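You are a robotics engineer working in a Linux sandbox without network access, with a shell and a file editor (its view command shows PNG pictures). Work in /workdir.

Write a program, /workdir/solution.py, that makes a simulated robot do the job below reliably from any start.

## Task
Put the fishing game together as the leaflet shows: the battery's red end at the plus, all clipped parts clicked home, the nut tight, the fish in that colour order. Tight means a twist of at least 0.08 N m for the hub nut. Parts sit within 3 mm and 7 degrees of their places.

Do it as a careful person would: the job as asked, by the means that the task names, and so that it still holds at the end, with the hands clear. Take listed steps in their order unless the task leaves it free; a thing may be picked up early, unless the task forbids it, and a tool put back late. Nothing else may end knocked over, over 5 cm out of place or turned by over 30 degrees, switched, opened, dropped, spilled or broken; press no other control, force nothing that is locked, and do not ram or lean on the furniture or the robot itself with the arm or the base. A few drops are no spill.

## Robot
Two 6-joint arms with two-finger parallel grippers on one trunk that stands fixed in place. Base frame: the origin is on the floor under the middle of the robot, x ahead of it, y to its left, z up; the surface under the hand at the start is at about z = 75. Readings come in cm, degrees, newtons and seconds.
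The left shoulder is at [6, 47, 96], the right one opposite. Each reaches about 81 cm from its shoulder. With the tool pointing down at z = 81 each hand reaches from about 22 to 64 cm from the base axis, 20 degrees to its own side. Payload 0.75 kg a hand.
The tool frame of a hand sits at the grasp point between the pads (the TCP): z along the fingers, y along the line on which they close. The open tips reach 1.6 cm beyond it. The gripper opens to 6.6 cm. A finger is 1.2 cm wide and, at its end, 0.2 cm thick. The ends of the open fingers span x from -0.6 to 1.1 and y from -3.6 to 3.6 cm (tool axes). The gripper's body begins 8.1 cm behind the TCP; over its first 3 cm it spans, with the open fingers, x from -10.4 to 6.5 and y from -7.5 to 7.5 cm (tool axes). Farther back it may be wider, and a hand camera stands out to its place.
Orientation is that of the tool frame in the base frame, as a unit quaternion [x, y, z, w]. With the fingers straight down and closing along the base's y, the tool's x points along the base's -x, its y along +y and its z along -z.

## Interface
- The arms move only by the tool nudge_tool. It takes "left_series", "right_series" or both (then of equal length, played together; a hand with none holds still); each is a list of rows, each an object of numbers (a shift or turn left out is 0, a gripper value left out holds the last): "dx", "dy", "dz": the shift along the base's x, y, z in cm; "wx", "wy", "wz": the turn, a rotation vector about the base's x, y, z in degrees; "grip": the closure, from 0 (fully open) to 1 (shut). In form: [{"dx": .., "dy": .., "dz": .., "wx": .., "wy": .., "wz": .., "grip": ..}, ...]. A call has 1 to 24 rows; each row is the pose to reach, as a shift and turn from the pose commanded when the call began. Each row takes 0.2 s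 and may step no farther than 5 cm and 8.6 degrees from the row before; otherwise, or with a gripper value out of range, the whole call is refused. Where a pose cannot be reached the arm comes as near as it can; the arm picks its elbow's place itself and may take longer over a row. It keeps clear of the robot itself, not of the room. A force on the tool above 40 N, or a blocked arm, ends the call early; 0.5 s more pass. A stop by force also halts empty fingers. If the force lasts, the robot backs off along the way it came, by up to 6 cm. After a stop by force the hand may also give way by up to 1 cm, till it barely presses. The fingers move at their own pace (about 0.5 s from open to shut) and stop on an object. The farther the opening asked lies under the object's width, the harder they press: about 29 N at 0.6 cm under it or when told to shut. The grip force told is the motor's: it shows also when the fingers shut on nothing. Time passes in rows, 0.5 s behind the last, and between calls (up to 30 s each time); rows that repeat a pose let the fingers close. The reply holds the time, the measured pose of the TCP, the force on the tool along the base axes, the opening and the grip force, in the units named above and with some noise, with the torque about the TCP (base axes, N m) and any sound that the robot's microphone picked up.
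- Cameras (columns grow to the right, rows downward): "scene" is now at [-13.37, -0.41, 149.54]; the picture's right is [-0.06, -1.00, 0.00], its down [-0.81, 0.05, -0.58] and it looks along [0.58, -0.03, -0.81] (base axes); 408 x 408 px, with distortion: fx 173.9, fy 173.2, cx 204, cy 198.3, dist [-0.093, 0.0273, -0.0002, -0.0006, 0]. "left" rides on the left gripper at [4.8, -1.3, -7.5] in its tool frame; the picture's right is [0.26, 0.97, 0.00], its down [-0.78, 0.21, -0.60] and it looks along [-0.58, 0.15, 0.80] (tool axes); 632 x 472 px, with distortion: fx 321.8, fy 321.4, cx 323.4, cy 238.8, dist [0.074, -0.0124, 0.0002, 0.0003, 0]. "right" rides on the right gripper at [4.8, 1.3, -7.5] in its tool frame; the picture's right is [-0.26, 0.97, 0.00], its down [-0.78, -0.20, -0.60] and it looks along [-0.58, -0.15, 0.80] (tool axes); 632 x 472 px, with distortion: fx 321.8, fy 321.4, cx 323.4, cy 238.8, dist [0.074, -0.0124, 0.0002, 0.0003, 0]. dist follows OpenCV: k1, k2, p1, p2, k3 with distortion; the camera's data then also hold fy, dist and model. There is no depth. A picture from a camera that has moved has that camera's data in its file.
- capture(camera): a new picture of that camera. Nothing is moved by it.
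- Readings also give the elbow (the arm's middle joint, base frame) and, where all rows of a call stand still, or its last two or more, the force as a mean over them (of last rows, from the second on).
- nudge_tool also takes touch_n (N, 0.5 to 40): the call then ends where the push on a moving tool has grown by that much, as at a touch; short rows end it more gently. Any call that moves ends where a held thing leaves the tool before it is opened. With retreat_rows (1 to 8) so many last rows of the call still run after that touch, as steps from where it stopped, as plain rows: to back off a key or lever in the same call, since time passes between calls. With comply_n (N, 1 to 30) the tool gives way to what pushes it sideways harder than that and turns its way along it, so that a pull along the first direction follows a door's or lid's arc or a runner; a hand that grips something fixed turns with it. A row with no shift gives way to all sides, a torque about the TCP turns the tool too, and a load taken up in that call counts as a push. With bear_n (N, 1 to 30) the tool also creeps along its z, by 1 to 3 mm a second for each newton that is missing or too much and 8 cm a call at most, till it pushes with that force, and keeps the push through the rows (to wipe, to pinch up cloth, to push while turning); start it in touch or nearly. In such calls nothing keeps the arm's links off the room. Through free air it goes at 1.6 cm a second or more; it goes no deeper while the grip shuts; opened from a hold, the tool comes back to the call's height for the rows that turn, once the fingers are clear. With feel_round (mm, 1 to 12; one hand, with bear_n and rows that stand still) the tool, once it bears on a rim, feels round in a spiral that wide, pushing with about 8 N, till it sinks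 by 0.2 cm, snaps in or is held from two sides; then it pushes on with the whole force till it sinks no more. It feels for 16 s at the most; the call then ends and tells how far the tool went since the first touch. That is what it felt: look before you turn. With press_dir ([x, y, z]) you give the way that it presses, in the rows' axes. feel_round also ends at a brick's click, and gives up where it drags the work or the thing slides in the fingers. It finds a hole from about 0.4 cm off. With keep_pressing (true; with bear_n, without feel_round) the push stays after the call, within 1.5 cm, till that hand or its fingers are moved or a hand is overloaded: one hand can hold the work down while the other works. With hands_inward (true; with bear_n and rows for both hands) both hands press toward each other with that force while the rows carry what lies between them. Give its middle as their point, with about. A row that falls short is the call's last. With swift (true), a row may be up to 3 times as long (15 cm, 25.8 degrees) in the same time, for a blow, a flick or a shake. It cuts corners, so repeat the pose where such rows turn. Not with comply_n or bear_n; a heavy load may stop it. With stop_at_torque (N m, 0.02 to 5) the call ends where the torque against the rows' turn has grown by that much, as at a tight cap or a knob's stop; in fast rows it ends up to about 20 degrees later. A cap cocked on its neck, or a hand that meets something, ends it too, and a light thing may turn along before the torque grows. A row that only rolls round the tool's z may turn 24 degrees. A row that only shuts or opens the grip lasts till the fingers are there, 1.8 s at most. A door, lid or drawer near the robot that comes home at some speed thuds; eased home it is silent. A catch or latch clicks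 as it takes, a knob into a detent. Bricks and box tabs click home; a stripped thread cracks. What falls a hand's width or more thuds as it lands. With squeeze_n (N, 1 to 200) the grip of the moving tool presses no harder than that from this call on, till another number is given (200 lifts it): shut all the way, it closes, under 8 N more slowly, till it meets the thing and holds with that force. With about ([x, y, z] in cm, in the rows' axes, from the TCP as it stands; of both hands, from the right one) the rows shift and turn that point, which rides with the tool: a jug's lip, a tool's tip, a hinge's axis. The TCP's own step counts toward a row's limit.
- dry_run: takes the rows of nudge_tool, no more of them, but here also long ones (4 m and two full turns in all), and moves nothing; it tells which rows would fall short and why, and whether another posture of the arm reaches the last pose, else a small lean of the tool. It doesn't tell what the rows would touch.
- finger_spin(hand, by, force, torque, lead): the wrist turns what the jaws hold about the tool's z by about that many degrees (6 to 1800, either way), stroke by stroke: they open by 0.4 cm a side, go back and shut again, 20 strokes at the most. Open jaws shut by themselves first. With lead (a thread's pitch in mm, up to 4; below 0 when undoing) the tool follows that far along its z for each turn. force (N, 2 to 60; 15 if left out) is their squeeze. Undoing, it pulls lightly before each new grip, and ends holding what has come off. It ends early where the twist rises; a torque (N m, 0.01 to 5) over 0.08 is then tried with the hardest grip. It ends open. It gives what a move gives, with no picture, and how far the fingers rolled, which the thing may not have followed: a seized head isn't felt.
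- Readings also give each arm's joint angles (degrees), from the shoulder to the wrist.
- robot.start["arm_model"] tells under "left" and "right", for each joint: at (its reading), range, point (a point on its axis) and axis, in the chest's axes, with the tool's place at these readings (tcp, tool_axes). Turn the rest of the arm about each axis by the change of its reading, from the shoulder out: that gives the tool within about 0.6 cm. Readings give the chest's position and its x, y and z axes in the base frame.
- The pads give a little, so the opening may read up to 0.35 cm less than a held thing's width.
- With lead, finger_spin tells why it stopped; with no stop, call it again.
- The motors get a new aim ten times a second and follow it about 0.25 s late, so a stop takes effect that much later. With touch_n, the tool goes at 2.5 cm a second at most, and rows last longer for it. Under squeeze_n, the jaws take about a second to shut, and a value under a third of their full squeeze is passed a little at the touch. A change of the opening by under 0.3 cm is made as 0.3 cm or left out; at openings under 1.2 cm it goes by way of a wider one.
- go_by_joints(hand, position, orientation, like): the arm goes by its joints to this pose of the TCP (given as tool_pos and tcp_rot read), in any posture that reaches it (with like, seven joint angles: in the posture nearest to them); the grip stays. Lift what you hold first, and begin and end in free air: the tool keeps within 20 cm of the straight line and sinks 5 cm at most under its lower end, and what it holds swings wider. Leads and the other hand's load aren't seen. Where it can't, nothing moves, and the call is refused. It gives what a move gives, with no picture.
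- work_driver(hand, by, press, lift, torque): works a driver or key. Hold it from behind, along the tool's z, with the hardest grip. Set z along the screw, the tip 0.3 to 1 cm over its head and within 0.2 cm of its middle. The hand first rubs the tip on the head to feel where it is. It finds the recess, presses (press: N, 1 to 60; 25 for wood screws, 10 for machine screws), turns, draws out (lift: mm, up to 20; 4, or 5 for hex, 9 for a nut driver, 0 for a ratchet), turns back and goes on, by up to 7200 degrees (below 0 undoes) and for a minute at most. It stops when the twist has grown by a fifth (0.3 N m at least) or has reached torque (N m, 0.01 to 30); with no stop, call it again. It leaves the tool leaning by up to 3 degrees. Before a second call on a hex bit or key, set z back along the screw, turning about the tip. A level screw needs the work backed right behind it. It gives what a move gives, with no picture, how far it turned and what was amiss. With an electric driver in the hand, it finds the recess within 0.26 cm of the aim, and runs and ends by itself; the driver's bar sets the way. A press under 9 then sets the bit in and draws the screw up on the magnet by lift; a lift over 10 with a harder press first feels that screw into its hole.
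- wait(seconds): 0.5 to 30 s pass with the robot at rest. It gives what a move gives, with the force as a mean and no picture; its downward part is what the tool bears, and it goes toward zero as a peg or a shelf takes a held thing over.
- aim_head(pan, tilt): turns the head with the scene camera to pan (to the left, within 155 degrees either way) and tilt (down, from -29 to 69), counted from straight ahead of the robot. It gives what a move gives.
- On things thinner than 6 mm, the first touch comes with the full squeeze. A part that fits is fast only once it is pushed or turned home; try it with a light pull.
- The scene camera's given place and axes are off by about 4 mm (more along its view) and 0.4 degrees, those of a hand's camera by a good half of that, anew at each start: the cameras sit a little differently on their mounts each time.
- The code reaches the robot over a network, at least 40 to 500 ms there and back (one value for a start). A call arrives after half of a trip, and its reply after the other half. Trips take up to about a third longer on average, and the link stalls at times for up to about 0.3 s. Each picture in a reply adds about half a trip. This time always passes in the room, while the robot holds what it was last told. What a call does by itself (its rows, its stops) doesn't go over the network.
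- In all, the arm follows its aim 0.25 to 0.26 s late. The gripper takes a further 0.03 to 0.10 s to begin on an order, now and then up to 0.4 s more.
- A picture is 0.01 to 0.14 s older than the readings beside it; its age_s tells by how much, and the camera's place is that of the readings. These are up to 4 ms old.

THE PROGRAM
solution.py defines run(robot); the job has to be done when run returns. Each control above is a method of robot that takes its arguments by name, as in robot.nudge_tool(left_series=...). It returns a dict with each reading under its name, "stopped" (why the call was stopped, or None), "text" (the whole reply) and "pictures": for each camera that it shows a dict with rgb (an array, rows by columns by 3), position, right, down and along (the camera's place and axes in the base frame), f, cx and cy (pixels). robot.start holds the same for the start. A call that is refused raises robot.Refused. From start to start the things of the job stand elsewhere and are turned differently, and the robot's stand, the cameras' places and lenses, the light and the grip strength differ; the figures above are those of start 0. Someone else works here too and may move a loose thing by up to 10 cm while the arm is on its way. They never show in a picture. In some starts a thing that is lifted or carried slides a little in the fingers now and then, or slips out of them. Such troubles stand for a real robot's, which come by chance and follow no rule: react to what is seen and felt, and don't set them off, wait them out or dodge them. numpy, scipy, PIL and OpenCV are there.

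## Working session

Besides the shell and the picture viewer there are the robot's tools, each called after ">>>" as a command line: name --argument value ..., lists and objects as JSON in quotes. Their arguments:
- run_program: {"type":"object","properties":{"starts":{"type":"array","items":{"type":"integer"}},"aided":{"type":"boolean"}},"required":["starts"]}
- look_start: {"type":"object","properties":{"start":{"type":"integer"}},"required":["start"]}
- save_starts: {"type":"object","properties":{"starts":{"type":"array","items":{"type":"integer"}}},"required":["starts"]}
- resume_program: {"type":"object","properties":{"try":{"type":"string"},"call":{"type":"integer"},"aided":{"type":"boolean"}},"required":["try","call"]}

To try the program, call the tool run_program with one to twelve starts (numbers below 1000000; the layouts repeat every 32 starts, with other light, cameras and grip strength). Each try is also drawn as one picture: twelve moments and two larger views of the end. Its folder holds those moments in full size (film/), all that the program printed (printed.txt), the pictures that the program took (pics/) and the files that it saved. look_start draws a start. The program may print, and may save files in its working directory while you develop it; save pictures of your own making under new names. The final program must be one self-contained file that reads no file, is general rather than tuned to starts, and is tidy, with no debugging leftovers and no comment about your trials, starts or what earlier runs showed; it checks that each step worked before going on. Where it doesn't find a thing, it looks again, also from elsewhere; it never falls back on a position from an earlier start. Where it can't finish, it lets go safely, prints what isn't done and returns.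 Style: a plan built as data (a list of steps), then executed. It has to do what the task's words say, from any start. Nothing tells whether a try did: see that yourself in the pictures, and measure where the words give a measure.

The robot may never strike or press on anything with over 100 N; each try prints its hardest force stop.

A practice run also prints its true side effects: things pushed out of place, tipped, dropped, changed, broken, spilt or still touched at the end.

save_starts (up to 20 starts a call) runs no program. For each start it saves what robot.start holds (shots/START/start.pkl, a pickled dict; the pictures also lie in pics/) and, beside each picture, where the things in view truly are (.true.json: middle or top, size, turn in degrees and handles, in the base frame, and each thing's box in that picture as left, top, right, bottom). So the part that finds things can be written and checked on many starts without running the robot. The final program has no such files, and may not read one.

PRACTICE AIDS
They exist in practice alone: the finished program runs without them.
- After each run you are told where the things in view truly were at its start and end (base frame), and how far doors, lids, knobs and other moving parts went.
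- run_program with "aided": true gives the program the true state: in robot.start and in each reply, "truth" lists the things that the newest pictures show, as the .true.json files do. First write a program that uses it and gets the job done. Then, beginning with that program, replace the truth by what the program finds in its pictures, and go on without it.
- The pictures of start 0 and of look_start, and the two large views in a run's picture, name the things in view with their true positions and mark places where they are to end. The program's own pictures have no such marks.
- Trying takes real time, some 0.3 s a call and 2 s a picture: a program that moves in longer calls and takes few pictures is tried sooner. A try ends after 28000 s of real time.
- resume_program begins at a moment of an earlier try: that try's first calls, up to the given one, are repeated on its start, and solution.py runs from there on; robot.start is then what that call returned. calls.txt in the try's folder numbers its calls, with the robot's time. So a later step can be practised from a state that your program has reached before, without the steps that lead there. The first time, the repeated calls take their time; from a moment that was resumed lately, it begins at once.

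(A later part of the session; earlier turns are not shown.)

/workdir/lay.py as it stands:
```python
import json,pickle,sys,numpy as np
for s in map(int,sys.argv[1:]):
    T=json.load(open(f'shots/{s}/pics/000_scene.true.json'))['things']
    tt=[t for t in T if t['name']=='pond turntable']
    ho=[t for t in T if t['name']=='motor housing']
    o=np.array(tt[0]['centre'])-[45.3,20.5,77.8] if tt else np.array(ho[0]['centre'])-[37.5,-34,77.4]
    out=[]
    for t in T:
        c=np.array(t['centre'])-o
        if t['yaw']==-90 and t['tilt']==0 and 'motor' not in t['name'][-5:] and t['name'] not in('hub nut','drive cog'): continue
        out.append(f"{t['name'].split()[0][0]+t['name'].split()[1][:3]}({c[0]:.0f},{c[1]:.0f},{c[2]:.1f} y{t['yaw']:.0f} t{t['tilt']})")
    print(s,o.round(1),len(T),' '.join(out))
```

```bash
cd /workdir; sed -n '90,200p' runs/031_start0/log.txt | grep -v "^closer\|stock\|missing" | cut -c1-260; python3 lay.py 0 2 5 16
```

```text
===== battery 4 2085.1 2105.8
leg battery left cost 0.0 5.0 tilt 1 (array([-5. ,  5. ,  4.1]), array([1., 0., 0.]))
  refit battery 0.51 0.83 [ 0.02  0.05 -0.02] [-9.98 25.03  2.56] 0 #99 true [-10.0, 25.0, 2.6] t0
  at part [-0.04  0.02  0.04] width 1.28
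  in hand 0.5 0.42 [-0.11  0.04 -0.03  0.16 -0.21  0.68] base 0.77 [-0.02 -0.  ] [-5.    4.96  6.23] #100 true [-5.1, 4.9, 6.3] t7
  refit battery 0.51 0.82 [-0.05  0.35 -0.01] [-5.13  5.42  4.09] 1 #101 true [-5.2, 5.4, 4.1] t22
leg battery right cost 0.0 1.0 tilt 0 None
  refit battery 0.41 0.66 [-0.05  0.03  0.  ] [-5.18  5.44  4.09] 1 #102 true [-5.2, 5.4, 4.1] t22
  at part [0.02 0.08 0.04] width 1.28
  in hand 0.38 0.27 [-0.    0.02 -0.05  0.03 -1.13 -0.58] base 0.49 [-0.04 -0.03] [  0.16 -11.1    4.82] #103 true [0.2, -11.0, 4.9] t37
  TAP [0. 0.] rim 0.1 (0.00 -0.01 -0.03) [-3.2, -3.4, 8.5]
===== motor 0 2154.6 2129.5
leg motor right cost 1.7 12.7 tilt 28 (array([-5. , -2. ,  4.5]), array([ 0.5, -0.9,  0. ]))
  refit motor 0.5 0.65 [ 0.03  0.   -0.01] [  7.6  -36.85   1.85] 2 #104 true [8.1, -36.7, 1.7] t140
  at part [-0.12  0.03  0.  ] width 3.93
  in hand 0.27 0.29 [ 0.14  0.03  0.08  3.23 -1.21 -1.86] base 0.57 [-0.    0.06] [-5.1  -1.72  6.71] #105 true [-5.4, -1.4, 6.0] t172
  refit motor 0.17 0.73 [-0.05 -0.01 -0.  ] [-4.95 -1.88  4.49] 12 #106 true [-5.2, -1.2, 4.3] t162
TROUBLE the motor is not where it should be
===== motor 1 2210.3 2129.5
leg motor right cost 0.3 0.0 tilt 17 None
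  refit motor 0.53 0.88 [-0.   -0.01 -0.02] [-5.46 -1.44  5.17] 1 #110 true [-5.2, -1.2, 4.3] t162
  off part [-0.08 -0.21 -0.21] [1.4, 1.7, 3.0]
  at part [-0.05 -0.08 -0.2 ] width 2.11
  in hand 0.33 0.4 [-0.04  0.04  0.17 -0.12 -1.74  0.84] base 0.51 [ 0.01 -0.02] [-0.26 -6.89  5.1 ] #111 true [-0.3, -6.9, 4.4] t178
  TAP [0. 0.] rim 0.33 (0.17 -0.02 0.71) (0.18 -0.03 0.71) (0.18 -0.03 0.71) (0.17 -0.02 0.72) (0.18 -0.02 0.71) (0.18 -0.03 0.72) (-0.12 -0.02 0.72) (-0.12 -0.02 0.73) [-0.5, -0.7, 8.7]
  in hand 0.42 0.42 [ 0.01 -0.01 -0.02  0.41 -0.12  0.43] base 0.53 [-0.01  0.  ] [ 0.03 -6.8   5.15] #112 true [0.0, -6.8, 4.4] t178
  TAP [0. 0.] rim 0.33 (0.21 0.03 0.70) (0.28 0.02 0.72) (0.28 0.02 0.72) (0.24 0.02 0.74) (0.25 0.02 0.73) (0.24 0.02 0.73) (-0.12 0.02 0.74) (-0.12 0.02 0.74) [-0.6, -0.8, 8.6]
  in hand 0.42 0.41 [-0.    0.01 -0.    0.45 -0.16 -0.26] base 0.54 [ 0.   -0.03] [ 0.12 -6.73  5.24] #113 true [0.1, -6.8, 4.5] t178
  TAP [0.   0.03] rim 0.33 (0.08 0.02 0.71) (0.16 0.01 0.72) (0.17 0.02 0.72) (0.18 0.02 0.72) (0.17 0.03 0.72) (0.04 -0.00 0.75) (0.04 0.00 0.73) (-0.12 0.01 0.74) [2.5, 3.9, 8.8]
  in hand 0.4 0.37 [ 0.    0.   -0.01  0.31  0.04 -0.02] base 0.54 [-0.03 -0.  ] [-0.08 -6.69  5.29] #114 true [-0.1, -6.7, 4.5] t178
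  TAP [ 0.05 -0.05] rim 0.33 (0.19 -0.11 0.69) (0.19 -0.11 0.70) (0.19 -0.10 0.70) (0.20 -0.10 0.71) (0.20 -0.10 0.71) (0.06 -0.10 0.74) (0.06 -0.10 0.74) (-0.09 -0.10 0.74) [3.1, 3.2, 9.0]
  in hand 0.44 0.45 [ 0.01 -0.01 -0.01 -0.12 -0.14  0.05] base 0.54 [0.02 0.  ] [-0.04 -6.97  5.27] #115 true [-0.1, -7.0, 4.5] t178
  TAP [-0.05  0.03] rim 0.33 (0.25 0.01 0.72) (0.27 0.01 0.72) (0.28 0.00 0.71) (0.28 0.01 0.72) (0.28 0.01 0.72) (0.14 0.00 0.72) (0.14 0.00 0.73) (-0.01 0.02 0.75) [-2.4, -3.0, 7.7]
  in hand 0.41 0.46 [ 0.    0.   -0.01 -0.04 -0.11 -0.05] base 0.55 [ 0. -0.] [ 0.14 -6.68  5.27] #116 true [0.1, -6.7, 4.5] t178
  TAP [-0.07  0.05] rim 0.33 (0.16 0.06 0.72) (0.20 0.06 0.72) (0.21 0.07 0.72) (0.20 0.07 0.73) (0.19 0.07 0.73) (0.08 0.07 0.75) (0.08 0.07 0.75) (-0.13 0.08 0.74) [-3.1, -2.4, 8.5]
  in hand 0.42 0.47 [ 0.    0.   -0.01  0.8  -0.21  0.1 ] base 0.56 [-0.01 -0.  ] [-0.02 -6.86  4.97] #117 true [-0.1, -6.9, 4.2] t178
  TAP [-0.07  0.05] rim 0.33 (0.17 0.07 0.73) (0.26 0.07 0.74) (0.26 0.07 0.74) (0.26 0.08 0.75) (0.26 0.08 0.74) (0.09 0.08 0.76) (0.10 0.09 0.75) (-0.23 0.07 0.78) [-1.0, -1.7, 8.1]
  in hand 0.41 0.48 [-0.22 -0.04  0.37  2.8  -5.31  1.28] base 0.54 [ 0.01 -0.01] [ 0.03 -6.58  4.87] #118 true [0.0, -6.8, 4.5] t178
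  TAP [ 0.03 -0.05] rim 0.33 (-0.01 -0.04 0.43) (0.00 -0.05 0.43) (0.01 -0.04 0.43) (0.01 -0.04 0.43) (0.01 -0.04 0.43) (-0.22 -0.07 0.42) (-0.22 -0.07 0.42) (-0.22 -0.07 0.42) [-3.4, -4.1, 7.2]
TROUBLE the motor does not go in
  in hand 0.36 0.43 [ 0.19  0.07 -0.37  0.5   5.11 -1.5 ] base 0.64 [-0.02  0.01] [-4.87 -2.14  7.67] #119 true [-4.9, -2.2, 6.9] t172
  refit motor 0.35 0.9 [ 0.04 -0.53  0.05] [-4.87 -2.36  4.8 ] 6 #120 true [-4.9, -2.1, 4.3] t162
===== motor 2 2351.2 2129.5
leg motor right cost 0.0 0.0 tilt 4 None
  refit motor 0.4 0.89 [0.02 0.11 0.07] [-4.85 -2.25  4.87] 1 #121 true [-4.9, -2.1, 4.3] t162
  at part [-0.04 -0.12 -0.  ] width 2.09
  in hand 0.34 0.47 [  0.07   0.03  -0.42  -3.68 -11.97  -0.96] base 0.56 [-0.    0.02] [ 0.11 -6.99  5.84] #122 true [0.1, -6.8, 5.0] t166
  TAP [0. 0.] rim 0.33 (0.11 -0.00 0.76) (0.13 -0.01 0.77) (0.14 -0.01 0.77) (0.15 -0.01 0.78) (0.15 -0.01 0.78) (0.11 -0.00 0.79) (-0.06 0.02 0.81) (-0.06 0.02 0.81) [7.0, 7.2, 10.9]
  in hand 0.49 0.49 [ 0.    0.   -0.04 -0.31 -1.31 -0.19] base 0.56 [0.05 0.01] [-0.   -6.81  5.24] #123 true [0.0, -6.7, 4.3] t175
  TAP [ 0.03 -0.02] rim 0.33 (0.06 -0.12 0.83) (0.07 -0.12 0.83) (0.07 -0.12 0.84) (0.07 -0.11 0.83) (0.06 -0.10 0.84) (0.06 -0.10 0.84) (-0.12 -0.08 0.85) (-0.23 -0.07 0.86) [-2.5, -3.1, 11.5]
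  in hand 0.48 0.49 [-0.    0.   -0.01 -0.6  -0.26 -0.03] base 0.57 [ 0. -0.] [-0.01 -6.9   5.26] #124 true [0.0, -6.8, 4.3] t176
  TAP [-0.02  0.05] rim 0.33 (0.31 0.06 0.82) (0.32 0.05 0.82) (0.31 0.05 0.82) (0.31 0.05 0.82) (0.31 0.05 0.82) (0.30 0.06 0.82) (0.09 0.06 0.86) (-0.07 0.06 0.86) [-2.1, -3.0, 11.5]
  in hand 0.46 0.47 [ 0.01  0.01  0.    1.01  0.26 -0.06] base 0.56 [-0.01  0.  ] [-0.08 -6.75  5.09] #125 true [0.0, -6.7, 4.2] t175
  TAP [0. 0.] rim 0.33 (0.07 0.03 0.84) (0.08 0.03 0.84) (0.09 0.03 0.85) (0.09 0.04 0.86) (0.09 0.04 0.86) (0.09 0.04 0.86) (0.02 0.05 0.84) (-0.13 0.04 0.86) [-4.1, -4.1, 11.7]
  in hand 0.45 0.44 [ 0.   -0.   -0.01  0.39  0.04  0.14] base 0.57 [ 0.03 -0.01] [-0.18 -6.97  5.06] #126 true [-0.1, -6.9, 4.1] t176
  TAP [ 0.03 -0.07] rim 0.33 (0.00 -0.05 0.84) (0.03 -0.04 0.84) (0.04 -0.04 0.85) (0.04 -0.03 0.85) (0.05 -0.03 0.85) (0.04 -0.02 0.86) (-0.09 -0.00 0.88) (-0.11 -0.01 0.87) [7.2, 9.5, 11.5]
  in hand 0.45 0.46 [ 0.   -0.    0.   -0.32 -0.01  0.09] base 0.55 [0.02 0.01] [-0.1  -6.89  5.08] #127 true [0.0, -6.8, 4.2] t176
  TAP [-0.1  0.1] rim 0.33 (-0.01 0.13 0.82) (0.23 0.09 0.80) (0.23 0.09 0.81) (0.23 0.09 0.81) (0.23 0.10 0.81) (0.23 0.11 0.81) (0.22 0.11 0.82) (0.14 0.13 0.83) [-0.7, -0.2, 10.2]
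  in hand 0.45 0.45 [ 0.01  0.   -0.01  0.37  0.08 -0.01] base 0.56 [ 0.   -0.03] [-0.11 -6.74  5.22] #128 true [0.0, -6.7, 4.3] t176
  TAP [ 0.05 -0.12] rim 0.33 (0.03 -0.19 0.82) (0.06 -0.19 0.82) (0.06 -0.18 0.82) (0.06 -0.18 0.82) (0.07 -0.18 0.84) (0.07 -0.18 0.84) (0.06 -0.18 0.84) (-0.07 -0.18 0.85) [-2.4, -1.5, 11.4]
  in hand 0.46 0.45 [-0.01 -0.    0.01  0.36 -0.36  0.1 ] base 0.56 [0.01 0.03] [ 0.18 -6.82  5.24] #129 true [0.3, -6.7, 4.3] t176
  TAP [-0.12  0.08] rim 0.33 (-0.06 0.17 0.82) (0.15 0.14 0.79) (0.19 0.14 0.80) (0.18 0.14 0.80) (0.18 0.14 0.80) (0.17 0.15 0.80) (0.17 0.15 0.80) (-0.03 0.12 0.83) [0.3, 0.5, 11.6]
TROUBLE the motor does not go in
  in hand 0.42 0.42 [ 0.01 -0.    0.   -0.11  0.34  0.26] base 0.69 [-0.01  0.01] [-5.   -1.93  7.07] #130 true [-4.9, -1.8, 6.2] t177
  refit motor 0.4 0.88 [ 0.23 -0.4   0.02] [-4.75 -2.29  4.77] 8 #131 true [-4.8, -1.9, 4.3] t162
===== motor 3 2486.4 2129.5
leg motor right cost 0.1 0.0 tilt 8 None
  refit motor 0.36 0.89 [-0.1   0.24  0.07] [-4.85 -2.04  4.84] 3 #132 true [-4.8, -1.9, 4.3] t162
  at part [-0.06 -0.13 -0.06] width 2.12
  in hand 0.42 0.48 [ 0.08 -0.01 -0.24 -0.18 -9.73 -0.12] base 0.55 [ 0.   -0.02] [ 0.18 -7.11  5.67] #133 true [0.2, -7.0, 4.9] t169
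  TAP [0. 0.] rim 0.33 (0.09 0.05 0.65) (0.09 0.05 0.65) (0.10 0.05 0.65) (0.10 0.06 0.65) (0.10 0.06 0.66) (0.10 0.06 0.66) (-0.16 0.03 0.66) (-0.15 0.02 0.66) [4.1, 6.3, 11.9]
  in hand 0.45 0.48 [ 0.04  0.07 -0.09 -0.69 -0.6   0.26] base 0.52 [ 0.01 -0.01] [-0.14 -6.88  5.47] #134 true [-0.1, -6.8, 4.7] t178
  TAP [ 0.   -0.02] rim 0.33 (0.03 -0.03 0.72) (0.15 -0.06 0.72) (0.14 -0.07 0.73) (0.13 -0.05 0.73) (0.14 -0.05 0.73) (0.13 -0.05 0.73) (0.01 -0.04 0.75) (-0.16 -0.03 0.75) [-2.9, -4.3, 10.5]
  in hand 0.46 0.46 [ 0.01 -0.02 -0.04 -0.74 -0.54  0.06] base 0.49 [0.01 0.06] [ 0.09 -6.86  5.12] #135 true [0.2, -6.8, 4.3] t178
  TAP [-0.05  0.  ] rim 0.33 (0.04 0.04 0.76) (0.09 0.05 0.76) (0.09 0.05 0.76) (0.12 0.05 0.75) (0.10 0.05 0.74) (0.10 0.06 0.76) (0.02 0.09 0.74) (-0.11 0.07 0.79) [-1.0, -1.3, 9.7]
  in hand 0.47 0.48 [ 0.   -0.   -0.02 -0.66 -0.09 -0.29] base 0.52 [ 0.02 -0.04] [ 0.13 -6.67  5.26] #136 true [0.2, -6.6, 4.4] t178
  TAP [ 0.   -0.05] rim 0.33 (0.07 -0.04 0.78) (0.11 -0.04 0.78) (0.11 -0.04 0.78) (0.11 -0.04 0.78) (0.11 -0.03 0.78) (0.11 -0.03 0.78) (0.05 -0.02 0.79) (-0.23 -0.02 0.81) [5.6, 7.2, 9.8]
  in hand 0.45 0.45 [ 0.01  0.   -0.03 -0.25 -0.07 -0.65] base 0.53 [-0.02  0.  ] [ 0.07 -6.87  5.44] #137 true [0.1, -6.8, 4.6] t177
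  TAP [-0.02 -0.05] rim 0.33 (0.00 -0.05 0.82) (0.05 -0.04 0.82) (0.06 -0.04 0.82) (0.05 -0.03 0.82) (0.05 -0.02 0.82) (0.05 -0.02 0.82) (0.05 -0.02 0.82) (-0.16 -0.02 0.83) [-1.3, -0.8, 9.9]
  in hand 0.45 0.46 [ 0.    0.01 -0.02 -0.44 -0.27 -0.68] base 0.53 [ 0.01 -0.01] [ 0.02 -6.79  5.19] #138 true [0.1, -6.7, 4.3] t177
  TAP [-0.05 -0.02] rim 0.33 (0.13 0.03 0.81) (0.15 0.04 0.81) (0.14 0.05 0.83) (0.13 0.05 0.83) (0.14 0.05 0.83) (0.14 0.05 0.83) (0.02 0.03 0.84) (-0.16 0.04 0.88) [-1.4, -0.9, 9.6]
  in hand 0.47 0.47 [-0.    0.   -0.01 -0.54 -0.29 -0.19] base 0.55 [-0.01 -0.01] [-0.06 -6.86  5.14] #139 true [0.0, -6.8, 4.2] t177
  TAP [ 0.  -0.1] rim 0.33 (0.12 -0.10 0.81) (0.13 -0.11 0.83) (0.14 -0.11 0.82) (0.12 -0.10 0.83) (0.12 -0.10 0.83) (0.07 -0.08 0.83) (-0.12 -0.06 0.83) (-0.13 -0.07 0.83) [3.0, 3.5, 10.6]
  in hand 0.46 0.48 [-0.01 -0.01  0.01 -0.47 -0.37 -0.01] base 0.58 [-0.01  0.02] [-0.03 -6.89  5.25] #140 true [0.0, -6.8, 4.4] t176
  TAP [-0.1   0.03] rim 0.33 (0.10 0.06 0.83) (0.11 0.06 0.84) (0.12 0.07 0.85) (0.11 0.07 0.85) (0.10 0.08 0.85) (0.11 0.08 0.85) (-0.06 0.10 0.86) (-0.06 0.10 0.86) [2.6, 2.7, 11.7]
TROUBLE the motor does not go in
  in hand 0.4 0.38 [0.   0.   0.03 1.05 0.43 0.74] base 0.73 [0.   0.01] [-4.91 -2.    7.04] #141 true [-4.8, -1.9, 6.2] t176
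  refit motor 0.4 0.9 [ 0.26 -0.39  0.01] [-4.72 -2.32  4.76] 8 #142 true [-4.8, -2.0, 4.3] t162
===== motor 4 2620.3 2129.5
leg motor right cost 0.1 0.0 tilt 8 None
  refit motor 0.38 0.89 [-0.08  0.16  0.06] [-4.8  -2.16  4.82] 2 #143 true [-4.8, -2.0, 4.3] t162
  at part [ 0.15 -0.03  0.03] width 2.09
  in hand 0.39 0.42 [ -0.04   0.02  -0.22   0.7  -10.49   0.35] base 0.57 [0.03 0.  ] [-0.07 -6.88  5.63] #144 true [0.0, -6.8, 5.0] t170
  TAP [0. 0.] rim 0.33 (0.03 -0.04 0.60) (0.06 -0.04 0.60) (0.06 -0.01 0.60) (0.05 -0.02 0.60) (0.03 -0.02 0.61) (-0.02 -0.02 0.61) (-0.03 -0.02 0.61) (-0.16 0.00 0.61) [7.0, 7.4, 9.6]
  in hand 0.45 0.5 [ 0.04  0.   -0.06 -0.99  0.02 -0.14] base 0.51 [-0.08 -0.08] [-0.03 -6.92  5.29] #145 true [-0.1, -7.0, 4.6] t177
  TAP [-0.07  0.05] rim 0.33 (0.06 0.07 0.65) (0.10 0.07 0.65) (0.09 0.08 0.65) (0.09 0.08 0.65) (0.09 0.08 0.66) (0.09 0.08 0.65) (-0.23 0.06 0.69) [-1.4, -1.5, 9.2]
  in hand 0.43 0.47 [ 0.05  0.   -0.04  0.73  1.42  0.06] base 0.51 [-0.02  0.01] [-0.11 -6.81  5.22] #146 true [-0.1, -6.9, 4.5] t178
  TAP [-0.1  0. ] rim 0.33 (-0.06 0.06 0.68) (-0.04 0.06 0.67) (-0.04 0.06 0.67) (-0.04 0.05 0.68) (-0.08 0.05 0.69) (-0.08 0.05 0.68) (-0.24 0.04 0.70) (-0.25 0.05 0.71) [-2.2, -4.1, 8.3]
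  in hand 0.45 0.44 [-0.01  0.   -0.03 -1.35 -1.46  0.1 ] base 0.51 [ 0.01 -0.04] [ 0.01 -6.64  5.35] #147 true [0.0, -6.7, 4.6] t178
0 [0. 0. 0.] 16 yfis(35,-23,78.1 y-68 t0) wfis(61,-31,76.7 y-10 t180) yfis(56,-38,76.7 y159 t0) gmot(49,-42,76.7 y105 t140) dcog(30,33,75.6 y120 t0)
2 [10.  0.  0.] 16 rfis(58,-24,76.2 y-98 t88) yfis(58,-39,76.7 y-179 t0) gmot(28,-16,77.5 y65 t90) dcog(30,36,75.6 y23 t0) hnut(33,13,77.1 y-150 t0)
5 [ 5. 10.  0.] 16 yfis(42,-22,78.1 y-153 t0) rfis(58,-23,76.2 y27 t88) yfis(57,-38,76.7 y-104 t0) gmot(38,-24,77.7 y-90 t0) hnut(25,6,76.3 y156 t56)
16 [5. 5. 0.] 16 yfis(48,-38,78.1 y-98 t0) yfis(55,-38,78.1 y136 t0) gmot(28,1,77.5 y88 t90) dcog(29,24,77.0 y162 t0) mhou(39,-42,76.9 y-6 t17) hnut(25,16,76.3 y87 t61)
```

View /workdir/runs/031_start0/shots0.png

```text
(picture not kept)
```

```bash
cd /workdir; cut -c1-210 runs/031_start2/log.txt | grep -v "^  grip" | awk 'NR>1' | head -150 | grep -v "in hand\|at part" | head -120
```

```text
closer motor [-13.2 -11.5   2.5] 0.5 3 [('motor', [-13.2, -11.5, 2.5], 0.51), ('nut', [-15.8, -6.8, 2.3], 0.05), ('nut', [-18.8, -7.6, 1.3], 0.11)]
closer nut [-8.  18.4  2.1] 0.48 3 [('nut', [-8.0, 18.4, 2.0], 0.69)]
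closer battery [-10.   25.    2.6] 0.43 3 [('battery', [-10.0, 25.0, 2.5], 0.5)]
closer red fish [ 16.7 -19.2   1.2] 0.36 3 [('red fish', [16.8, -19.2, 1.2], 0.32)]
  stock cog [-11.11  40.74   0.57] 1 0.63
  stock motor [-13.21 -11.47   2.51] 88 0.51
  stock nut [-8.02 18.42  2.04] 1 0.69
  stock red fish [ 16.76 -19.25   1.24] 89 0.32
  missing []
===== battery 0 200.0 191.5
leg battery left cost 0.1 6.3 tilt 10 (array([-5. ,  5. ,  4.1]), array([0., 1., 0.]))
  refit battery 0.66 0.84 [ 0.08 -0.01  0.01] [-9.91 24.99  2.52] 0 #15 true [-10.0, 25.0, 2.6] t0
  refit battery 0.59 0.83 [-0.   -0.02 -0.01] [-4.88  4.96  4.09] 1 #17 true [-4.9, 4.9, 4.1] t0
leg battery right cost 0.7 1.2 tilt 11 None
  refit battery 0.48 0.82 [ 0.03 -0.06 -0.02] [-4.86  4.9   4.07] 1 #18 true [-4.9, 4.9, 4.1] t0
  off part [0.1  0.08 0.25] [-9.6, -9.8, 2.3]
  TAP [0. 0.] rim 0.1 (0.03 0.05 0.02) [-5.2, -4.0, 6.7]
  PRESS 13 [-0.02  0.03 -0.19] 1 [-0.6, -0.9, 15.3]
===== motor 0 267.3 231.7
leg motor right cost 0.0 12.7 tilt 2 (array([-5. , -2. ,  4.5]), array([-1.,  0.,  0.]))
  refit motor 0.55 0.8 [-0.13  0.09 -0.03] [-13.34 -11.37   2.47] 2 #20 true [-13.2, -11.5, 2.5] t90
  refit motor 0.56 0.83 [-0.02  0.03 -0.03] [-4.89 -1.91  4.46] 2 #22 true [-4.9, -1.9, 4.5] t90
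leg motor right cost 1.9 6.9 tilt 41 (array([-5. , -2. ,  4.8]), array([0., 0., 1.]))
  refit motor 0.55 0.9 [-0.02  0.04 -0.02] [-4.91 -1.86  4.45] 0 #23 true [-4.9, -1.9, 4.5] t90
  refit motor 0.36 0.46 [ 0.05 -0.13 -0.01] [-4.82 -2.04  4.74] 3 #25 true [-4.8, -2.0, 4.7] t0
leg motor right cost 0.0 0.1 tilt 1 None
  refit motor 0.63 0.9 [-0.09  0.01 -0.01] [-4.91 -2.03  4.73] 2 #26 true [-4.8, -2.0, 4.7] t0
  TAP [0. 0.] rim 0.33 (-0.04 -0.02 0.07) [-11.0, -9.8, 5.5]
  PRESS 13 [-0.09 -0.07  0.06] 0 [-6.4, -5.8, 5.7]
  PRESS 21 [-0.04 -0.02 -0.08] 1 [9.0, 7.0, 26.5]
===== cog 0 347.5 231.7
leg cog left cost 0.4 5.5 tilt 1 (array([-13.,   4.,   2.]), array([0., 0., 1.]))
  refit cog 0.62 0.88 [ 0.04 -0.03 -0.  ] [-11.07  40.71   0.57] 0 #28 true [-11.1, 40.7, 0.6] t0
  refit cog 0.52 0.86 [ 0.02  0.05 -0.  ] [-13.08   4.23   2.  ] 0 #30 true [-13.1, 4.2, 2.0] t0
leg cog right cost 0.4 0.7 tilt 0 None
  refit cog 0.51 0.87 [ 0.01  0.02 -0.  ] [-13.06   4.25   2.  ] 0 #31 true [-13.1, 4.2, 2.0] t0
  TAP [0. 0.] rim 0.9 (-0.02 -0.03 0.49) [-5.3, -5.2, 1.5]
  PRESS 13 [ 0.04 -0.03 -0.02] 1 [-6.9, -5.8, 16.8]
===== housing 0 417.6 382.7
leg housing right cost 1.6 0.6 tilt 10 None
  refit housing 0.7 0.95 [-0.02 -0.04  0.03] [ -3.82 -29.04   2.53] 0 #33 true [-3.8, -29.0, 2.4] t0
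  TAP [0. 0.] rim 0.1 (0.03 0.00 0.18) [-9.7, -7.2, 6.6]
  PRESS 13 [0.05 0.04 0.17] 0 [6.2, 4.9, 10.1]
  PRESS 21 [0.05 0.08 0.01] 1 [7.3, 7.3, 26.4]
===== turntable 0 447.8 382.7
leg turntable left cost 0.4 0.9 tilt 20 None
  refit turntable 0.78 0.95 [0.06 0.08 0.  ] [ 4.06 25.63  2.74] 0 #35 true [4.0, 25.5, 2.8] t0
  TAP [0. 0.] rim 4.05 (0.15 -0.06 3.82) [0.4, -0.6, 2.2]
  PRESS 4 [ 0.06 -0.04 -0.02] 0 [-7.9, 9.9, 5.1]
  refit turntable 0.77 0.95 [ 0.06 -0.04  0.01] [0.06 3.76 4.96] 0 #37 true [0.1, 3.7, 5.0] t0
===== nut 0 452.1 478.9
leg nut left cost 0.4 0.8 tilt 19 None
  refit nut 0.03 0.0 [0.04 0.2  0.  ] [-7.97 18.61  2.05] 1 #38 true [-0.8, 22.2, 2.1] t0
TROUBLE the nut is not where it should be
closer nut [-0.7 22.2  2.1] 0.69 3 [('nut', [-0.7, 22.3, 2.1], 0.67)]
  stock red fish [ 16.76 -19.25   1.24] 89 0.32
  stock nut [-0.72 22.27  2.08] 1 0.67
  missing []
===== nut 1 452.1 502.2
leg nut left cost 0.4 0.8 tilt 19 None
  refit nut 0.67 0.78 [-0.03  0.03  0.02] [-0.75 22.3   2.1 ] 1 #42 true [-0.8, 22.2, 2.1] t0
  off part [-0.15  0.13 -0.22] [1.6, 0.1, 2.9]
  TAP [0. 0.] rim 0.6 (0.06 -0.01 0.33) [2.3, -2.4, 3.2]
  PRESS 4 [ 0.06  0.01 -0.03] 0 [2.9, -4.1, 9.0]
  refit nut 0.64 0.82 [0.02 0.03 0.06] [0.02 3.83 7.76] 1 #44 true [0.0, 3.8, 7.7] t0
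===== nut 0 452.1 533.3
  stroke right 114 tilt 35
  refit nut 0.55 0.74 [ 0.01 -0.02  0.  ] [0.01 3.78 7.1 ] 0 #45 true [0.0, 3.8, 7.1] t0
  turntable 0.71 [0.02 3.75 4.97] 0.1
===== red fish 0 877.8 538.5
leg red fish right cost 0.1 0.2 tilt 9 None
  refit red fish 0.55 0.87 [-0.05 -0.07  0.02] [  6.55 -24.7    3.18] 0 #46 true [6.6, -24.6, 3.1] t0
  off part [-0.22 -0.05 -0.27] [0.1, -0.7, 2.3]
  off part [-0.08 -0.01 -0.2 ] [-4.0, -1.1, 2.5]
  turntable 0.57 [0.02 3.76 4.94] 0.4
  TAP [0. 0.] rim 1.2 (0.15 -0.04 1.07) (-0.14 0.10 0.36) [-2.6, -2.0, 2.2]
  PRESS 4 [-0.14 -0.13 -0.06] 0 [13.5, 11.2, -0.3]
  refit red fish 0.58 0.85 [-0.16 -0.11  0.08] [-0.12 -2.31  5.68] 1 #48 true [-0.1, -2.3, 5.6] t0
===== yellow fish 0 906.2 538.5
leg yellow fish right cost 0.4 0.7 tilt 19 None
  refit yellow fish 0.59 0.86 [0.08 0.03 0.02] [  2.29 -18.95   3.18] 0 #49 true [2.2, -19.0, 3.1] t0
  turntable 0.73 [0.03 3.83 4.93] -1.7
  TAP [0. 0.] rim 1.2 (-0.20 -0.12 0.37) [-11.7, -10.7, -0.8]
  PRESS 4 [-0.15 -0.21 -0.05] 0 [7.1, 7.6, 0.4]
  refit yellow fish 0.59 0.79 [-0.11 -0.14  0.09] [ 3.61 -1.05  5.69] 0 #51 true [3.6, -1.1, 5.6] t0
===== white fish 0 932.5 538.5
leg white fish right cost 1.0 1.6 tilt 30 None
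  refit white fish 0.71 0.53 [0.03 0.05 0.01] [  6.65 -18.95   3.16] 1 #52 true [6.6, -19.0, 3.1] t0
  off part [-0.2   0.01 -0.27] [0.3, 0.0, 2.4]
  turntable 0.79 [-0.01  3.81  4.95] -3.7
  TAP [0. 0.] rim 1.2 (-0.14 0.00 0.53) [-3.6, -3.1, 2.5]
  PRESS 4 [-0.11 -0.24 -0.05] 0 [4.9, 2.5, 0.8]
  refit white fish 0.58 0.79 [-0.05 -0.13  0.01] [5.78 2.25 5.61] 1 #54 true [5.8, 2.2, 5.6] t0
===== red fish 0 960.1 538.5
TROUBLE no grip gets the red fish to its place
closer red fish [ 16.7 -19.2   1.4] 0.3 3 [('red fish', [16.8, -19.2, 1.3], 0.31)]
  stock red fish [ 16.8  -19.17   1.27] 89 0.31
  missing []
===== red fish 1 977.6 538.5
TROUBLE no grip gets the red fish to its place
closer red fish [ 16.7 -19.2   1.4] 0.3 3 [('red fish', [16.7, -19.2, 1.3], 0.29)]
  stock red fish [ 16.75 -19.18   1.33] 89 0.29
  missing []
===== red fish 2 995.0 538.5
leg red fish right cost 0.4 7.2 tilt 19 (array([-12. ,  14. ,   3.1]), array([0., 0., 1.]))
  refit red fish 0.56 0.88 [ 0.03  0.06 -0.  ] [  2.25 -30.16   3.17] 0 #61 true [2.2, -30.2, 3.1] t0
  off part [-0.18 -0.01 -0.16] [-0.5, -0.5, 2.9]
  refit red fish 0.6 0.9 [0.02 0.07 0.02] [-11.87  14.28   3.12] 1 #63 true [-11.8, 14.2, 3.1] t0
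leg red fish left cost 1.0 1.5 tilt 30 None
  refit red fish 0.62 0.89 [-0.01 -0.04  0.  ] [-11.88  14.24   3.12] 0 #64 true [-11.8, 14.2, 3.1] t0
  turntable 0.48 [-0.02  3.83  4.93] -5.4
  TAP [0. 0.] rim 1.2 (-0.05 0.03 0.75) [-1.7, 1.6, 2.6]
  PRESS 4 [-0.03  0.05 -0.12] 0 [0.8, -1.1, 9.4]
  refit red fish 0.62 0.92 [-0.01 -0.05  0.07] [5.45 6.26 5.67] 1 #66 true [5.5, 6.2, 5.6] t0
===== yellow fish 0 1025.5 1052.8
leg yellow fish right cost 2.1 3.3 tilt 39 None
  refit yellow fish 0.66 0.82 [ 0.08 -0.05  0.01] [  6.67 -30.29   3.2 ] 1 #67 true [6.6, -30.2, 3.1] t0
  turntable 0.67 [-0.1   3.8   4.93] -4.9
```

```bash
cd /workdir; cut -c1-200 runs/031_start2/log.txt | grep  "=====\|TROUBLE\|leg\|END\|turned" | tail -62; grep -A22 "red fish 2 1[12]" runs/031_start2/log.txt | cut -c1-220 | head -60
```

```text
  grip [-0.01 -0.02 -0.18] 2.48 13.5  turned 114 [-0.05 -0.05 -0.17] 2.45 twist 0.13 0 [-5.3, -7.4, 4.7] 554.4 
  grip [-0.03 -0.04  0.02] 2.48 13.8  turned 228 [-0.05 -0.02  0.  ] 2.48 twist 0.01 0 [-7.2, -11.0, 3.7] 570.6 
  grip [ 0.01  0.02 -0.27] 2.5 14.1  turned 342 [-0.09 -0.02 -0.19] 2.5 twist 0.09 0 [-9.3, -13.0, 5.4] 586.5 
  grip [0.03 0.07 0.22] 2.52 14.1  turned 456 [0.08 0.01 0.22] 2.52 twist 0.02 0 [-9.0, -12.9, 4.0] 604.6 
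  grip [ 0.01  0.   -0.11] 2.5 13.8  turned 570 [-0.06 -0.01 -0.11] 2.5 twist 0.01 0 [-10.0, -13.2, 2.4] 619.2 
  grip [-0.01 -0.08 -0.06] 2.48 14.7  turned 684 [-0.07  0.01 -0.07] 2.45 twist 0.01 0 [-9.1, -14.1, 1.9] 633.6 
  grip [ 0.03  0.   -0.15] 2.45 14.9  turned 798 [-0.03 -0.04 -0.16] 2.48 twist 0.05 0 [-7.9, -12.8, 1.5] 649.5 
  grip [-0.01 -0.09 -0.2 ] 2.5 14.5  turned 912 [-0.09 -0.02 -0.17] 2.5 twist 0.1 0 [-9.2, -14.2, 2.9] 663.8 
  grip [ 0.02 -0.02  0.09] 2.52 13.5  turned 1026 [-0.   -0.01  0.06] 2.52 twist 0.03 0 [-6.7, -11.0, 0.2] 679.5 
  grip [-0.   -0.06 -0.18] 2.52 14.5  turned 1140 [-0.11  0.02 -0.19] 2.52 twist 0.0 0 [-9.6, -13.9, 3.3] 695.7 
  grip [0.03 0.01 0.15] 2.5 13.8  turned 1254 [0.03 0.04 0.12] 2.48 twist 0.05 0 [-8.4, -12.7, -0.7] 713.0 
  grip [ 0.   -0.01  0.01] 2.45 15.5  turned 1368 [-0.03  0.03  0.01] 2.45 twist 0.06 0 [-7.4, -12.9, 2.2] 728.9 
  grip [ 0.02 -0.02 -0.02] 2.5 14.3  turned 1482 [-0.03  0.02 -0.03] 2.5 twist 0.02 0 [-9.0, -13.7, 1.9] 744.0 
  grip [0.06 0.03 0.05] 2.5 14.2  turned 1596 [-0.02  0.04  0.06] 2.5 twist 0.05 0 [-9.2, -14.9, 0.5] 759.6 
  grip [0.06 0.04 0.08] 2.52 13.8  turned 1710 [0.01 0.01 0.04] 2.52 twist 0.07 0 [-8.4, -13.2, 1.4] 776.3 
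  grip [-0.01 -0.   -0.11] 2.5 14.2  turned 1824 [-0.03  0.   -0.11] 2.48 twist 0.04 0 [-8.4, -13.1, 3.0] 790.5 
  grip [0.06 0.01 0.17] 2.45 15.5  turned 1938 [0.04 0.02 0.17] 2.45 twist 0.1 0 [-9.1, -13.6, 1.1] 808.6 
  grip [-0.   -0.    0.07] 2.48 14.9  turned 2010 [ 0.   -0.01  0.04] 2.48 twist 0.01 0 [-7.6, -10.8, 1.7] 822.7 
  grip [-0.06 -0.02 -0.06] 2.48 14.2  turned 2052 [-0.07  0.04 -0.06] 2.48 twist 0.04 0 [-8.6, -13.5, 0.8] 829.7 
  grip [ 0.01 -0.   -0.11] 2.5 13.6  turned 2094 [-0.02 -0.02 -0.09] 2.5 twist 0.01 0 [10.7, 8.0, -3.9] 840.9 
  grip [ 0.03 -0.   -0.23] 2.5 14.4  turned 2136 [-0.03 -0.03 -0.2 ] 2.5 twist 0.03 0 [-8.7, -12.2, 2.7] 846.5 
  grip [ 0.05 -0.02 -0.  ] 2.5 14.0  turned 2166 [-0.09  0.02 -0.04] 2.5 twist 0.16 1 [0.6, 2.1, 2.7] 853.9 
  grip [0.06 0.08 0.08] 2.48 14.3  turned 2184 [ 0.02 -0.05  0.1 ] 2.52 twist 0.15 2 [13.4, 9.8, -1.5] 866.3 
===== red fish 0 877.8 538.5
leg red fish right cost 0.1 0.2 tilt 9 None
===== yellow fish 0 906.2 538.5
leg yellow fish right cost 0.4 0.7 tilt 19 None
===== white fish 0 932.5 538.5
leg white fish right cost 1.0 1.6 tilt 30 None
===== red fish 0 960.1 538.5
TROUBLE no grip gets the red fish to its place
===== red fish 1 977.6 538.5
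TROUBLE no grip gets the red fish to its place
===== red fish 2 995.0 538.5
leg red fish right cost 0.4 7.2 tilt 19 (array([-12. ,  14. ,   3.1]), array([0., 0., 1.]))
leg red fish left cost 1.0 1.5 tilt 30 None
===== yellow fish 0 1025.5 1052.8
leg yellow fish right cost 2.1 3.3 tilt 39 None
===== white fish 0 1085.3 1058.7
leg white fish right cost 1.0 1.5 tilt 30 None
===== red fish 0 1110.7 1058.7
TROUBLE no grip gets the red fish to its place
===== red fish 1 1127.7 1058.7
TROUBLE no grip gets the red fish to its place
===== red fish 2 1145.0 1058.7
TROUBLE no grip gets the red fish to its place
===== red fish 3 1162.5 1058.7
TROUBLE no grip gets the red fish to its place
===== red fish 4 1180.5 1058.7
leg red fish right cost 5.8 9.6 tilt 32 (array([-12. , -14. ,   2.7]), array([-0.9,  0.5,  0. ]))
TROUBLE the red fish is not where it should be
===== red fish 5 1220.9 1058.7
leg red fish right cost 4.4 1.5 tilt 61 None
===== yellow fish 0 1256.1 1058.7
leg yellow fish right cost 0.4 0.7 tilt 19 None
===== white fish 0 1285.4 1058.7
leg white fish right cost 0.1 0.2 tilt 9 None
===== rod 0 1332.4 1058.7
leg rod right cost 0.1 1.4 tilt 10 None
===== rod 0 1363.2 1058.7
leg rod right cost 0.0 0.0 tilt 0 None
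END 1395.6
===== red fish 2 1145.0 1058.7
TROUBLE no grip gets the red fish to its place
closer red fish [ 16.7 -19.2   1.4] 0.3 3 [('red fish', [16.7, -19.2, 1.3], 0.33)]
  stock red fish [ 16.72 -19.17   1.31] 89 0.33
  missing []
===== red fish 3 1162.5 1058.7
TROUBLE no grip gets the red fish to its place
closer red fish [ 16.7 -19.2   1.3] 0.31 3 [('red fish', [16.7, -19.2, 1.4], 0.32)]
  stock red fish [ 16.67 -19.16   1.41] 89 0.32
  missing []
===== red fish 4 1180.5 1058.7
leg red fish right cost 5.8 9.6 tilt 32 (array([-12. , -14. ,   2.7]), array([-0.9,  0.5,  0. ]))
  refit red fish 0.31 0.89 [-0.05 -0.08  0.02] [ 16.62 -19.24   1.42] 0 #85 true [16.7, -19.2, 1.2] t88
  at part [ 0.08 -0.09 -0.02] width 2.4
  in hand 0.41 0.53 [-0.09 -0.02 -0.34  0.84 -1.53 -2.06] base 0.63 [-0.11 -0.02] [-12.05 -13.96   5.34] #86 true [-12.1, -13.9, 5.2] t87
  refit red fish 0.12 0.82 [-0.19 -0.2   0.01] [-12.14 -14.09   2.7 ] 1 #87 true [-12.3, -14.4, 2.7] t88
TROUBLE the red fish is not where it should be
  stock red fish [-12.28 -14.44   2.78] 91 0.62
  missing []
===== red fish 5 1220.9 1058.7
leg red fish right cost 4.4 1.5 tilt 61 None
  refit red fish 0.44 0.88 [ 0.02 -0.02 -0.03] [-12.27 -14.46   2.75] 1 #88 true [-12.3, -14.4, 2.7] t88
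  at part [-0.01 -0.07 -0.04] width 2.42
```

```bash
cd /workdir; cut -c1-220 runs/031_start5/log.txt | awk 'NR>1' | grep -v "in hand\|at part\|PRESS\|TAP" | head -90
```

```text
closer cog [-2.8 36.4  1.3] 0.45 3 [('cog', [-2.8, 36.4, 1.2], 0.43)]
closer motor [ -3.6 -19.    2.7] 0.44 3 [('motor', [-3.6, -19.0, 2.7], 0.54), ('nut', [2.0, -24.4, 4.4], 0.3)]
closer yellow fish [  6.6 -30.2   3.1] 0.39 3 [('red fish', [6.6, -24.6, 3.1], 0.59), ('yellow fish', [6.7, -30.2, 3.1], 0.38), ('nut', [11.0, -24.6, 4.3], 0.34), ('cog', [3.3, -30.6, 2.8], 0.06), ('cog', [6.2, -25.3, 3.
closer red fish [ 16.2 -17.6   1.2] 0.37 3 [('red fish', [16.2, -17.6, 1.3], 0.34), ('cog', [16.7, -19.9, 1.4], 0.01)]
  stock motor [ -3.59 -19.02   2.72] 1 0.54
  stock cog [-2.75 36.39  1.23] 59 0.43
  stock yellow fish [  6.66 -30.17   3.1 ] 1 0.38
  stock red fish [ 16.22 -17.64   1.26] 89 0.34
  stock nut [-16.35  11.14   1.44] 35 0.32
  missing ['housing']
  stock motor [ -3.59 -19.02   2.72] 1 0.54
  stock cog [-2.75 36.39  1.23] 59 0.43
  stock yellow fish [  6.66 -30.17   3.1 ] 1 0.38
  stock red fish [ 16.22 -17.64   1.26] 89 0.34
  stock nut [-16.35  11.14   1.44] 35 0.32
  missing ['housing']
  stock motor [ -3.59 -19.02   2.72] 1 0.54
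  stock cog [-2.75 36.39  1.23] 59 0.43
  stock yellow fish [  6.66 -30.17   3.1 ] 1 0.38
  stock red fish [ 16.22 -17.64   1.26] 89 0.34
  stock nut [-16.35  11.14   1.44] 35 0.32
  missing []
===== battery 0 350.9 400.2
leg battery left cost 1.1 1.9 tilt 25 None
  refit battery 0.56 0.81 [ 0.04  0.01 -0.  ] [-9.95 24.98  2.66] 0 #15 true [-10.0, 25.0, 2.6] t0
===== motor 0 350.9 429.2
leg motor right cost 0.4 0.7 tilt 19 None
  refit motor 0.71 0.94 [-0.03  0.   -0.01] [ -3.62 -19.02   2.7 ] 0 #17 true [-3.6, -19.0, 2.7] t0
===== cog 0 463.2 436.5
leg cog left cost 4.0 1.9 tilt 39 None
  refit cog 0.41 0.88 [0.15 0.03 0.01] [-2.61 36.42  1.23] 5 #19 true [-2.7, 36.4, 1.2] t58
===== housing 0 467.9 495.4
TROUBLE no grip gets the housing to its place
  stock yellow fish [  6.66 -30.17   3.1 ] 1 0.38
  stock red fish [ 16.22 -17.64   1.26] 89 0.34
  stock nut [-16.35  11.14   1.44] 35 0.32
  missing []
===== housing 1 511.4 501.6
TROUBLE no grip gets the housing to its place
  stock yellow fish [  6.66 -30.17   3.1 ] 1 0.38
  stock red fish [ 16.22 -17.64   1.26] 89 0.34
  stock nut [-16.35  11.14   1.44] 35 0.32
  missing []
===== housing 2 524.7 501.6
TROUBLE no grip gets the housing to its place
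  stock yellow fish [  6.66 -30.17   3.1 ] 1 0.38
  stock red fish [ 16.22 -17.64   1.26] 89 0.34
  stock nut [-16.35  11.14   1.44] 35 0.32
  missing []
===== housing 3 538.1 501.6
leg housing right cost 1.9 1.0 tilt 1 None
  refit housing 0.59 0.94 [ 0.02  0.01 -0.01] [ -3.77 -28.92   2.42] 1 #21 true [-3.8, -29.0, 2.4] t0
  off part [-0.12 -0.12 -0.22] [-0.9, -0.7, 3.3]
===== turntable 0 570.3 501.6
leg turntable left cost 0.0 0.0 tilt 0 None
  refit turntable 0.76 0.96 [ 0.08  0.04 -0.03] [ 4.06 25.54  2.75] 0 #23 true [4.0, 25.5, 2.8] t0
  refit turntable 0.69 0.95 [-0.05  0.09  0.  ] [-0.05  3.89  4.95] 0 #25 true [-0.1, 3.8, 5.0] t0
===== nut 0 575.0 599.7
leg nut left cost 0.2 1.5 tilt 9 None
  refit nut 0.29 0.62 [ 0.04  0.1  -0.  ] [-16.3   11.24   1.44] 3 #26 true [-16.2, 11.1, 1.3] t56
  off part [-0.07  0.1  -0.29] [-0.8, 1.5, 2.8]
TROUBLE the fingers have not got the nut
closer nut [-16.7  10.9   1.4] 0.55 3 [('nut', [-16.7, 10.9, 1.3], 0.52)]
  stock yellow fish [  6.66 -30.17   3.1 ] 1 0.38
  stock red fish [ 16.22 -17.64   1.26] 89 0.34
  stock nut [-16.75  10.93   1.35] 90 0.52
  missing []
===== nut 1 575.0 633.7
leg nut left cost 0.0 9.4 tilt 0 (array([-13. ,  -4. ,   2.7]), array([-1.,  0.,  0.]))
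  refit nut 0.62 0.81 [-0.    0.02  0.02] [-16.75  10.95   1.37] 1 #30 true [-16.8, 10.9, 1.3] t90
  refit nut 0.52 0.76 [0.01 0.03 0.02] [-12.92  -3.95   2.69] 0 #32 true [-13.0, -4.0, 2.7] t90
leg nut left cost 2.8 2.7 tilt 50 None
  refit nut 0.63 0.45 [ 0.01 -0.01  0.02] [-12.91  -3.96   2.72] 1 #33 true [-13.0, -4.0, 2.7] t90
TROUBLE the nut is not where it should be
closer nut [-12.9  -3.9   2.7] 0.56 3 [('nut', [-12.9, -4.0, 2.7], 0.44), ('nut', [-14.2, 2.0, 2.6], 0.12), ('nut', [-16.4, -1.7, 2.1], 0.02), ('nut', [-18.7, -7.5, 1.3], 0.14)]
  stock yellow fish [  6.66 -30.17   3.1 ] 1 0.38
  stock red fish [ 16.22 -17.64   1.26] 89 0.34
  stock nut [-12.92  -3.96   2.69] 90 0.44
  missing []
===== nut 2 575.0 680.4
leg nut left cost 2.7 2.7 tilt 50 None
  refit nut 0.58 0.34 [0.01 0.01 0.02] [-12.91  -3.94   2.72] 0 #37 true [-13.0, -4.0, 2.7] t90
TROUBLE the nut is not where it should be
closer nut [-12.9  -3.9   2.7] 0.52 3 [('nut', [-12.9, -3.9, 2.7], 0.39), ('nut', [-14.5, 1.6, 2.4], 0.17), ('nut', [-16.5, -1.5, 2.1], 0.03), ('nut', [-18.9, -8.3, 1.4], 0.09)]
  stock yellow fish [  6.66 -30.17   3.1 ] 1 0.38
  stock red fish [ 16.22 -17.64   1.26] 89 0.34
  stock nut [-12.94  -3.94   2.69] 89 0.39
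  missing []
===== nut 3 575.0 708.9
leg nut left cost 2.7 2.7 tilt 49 None
```

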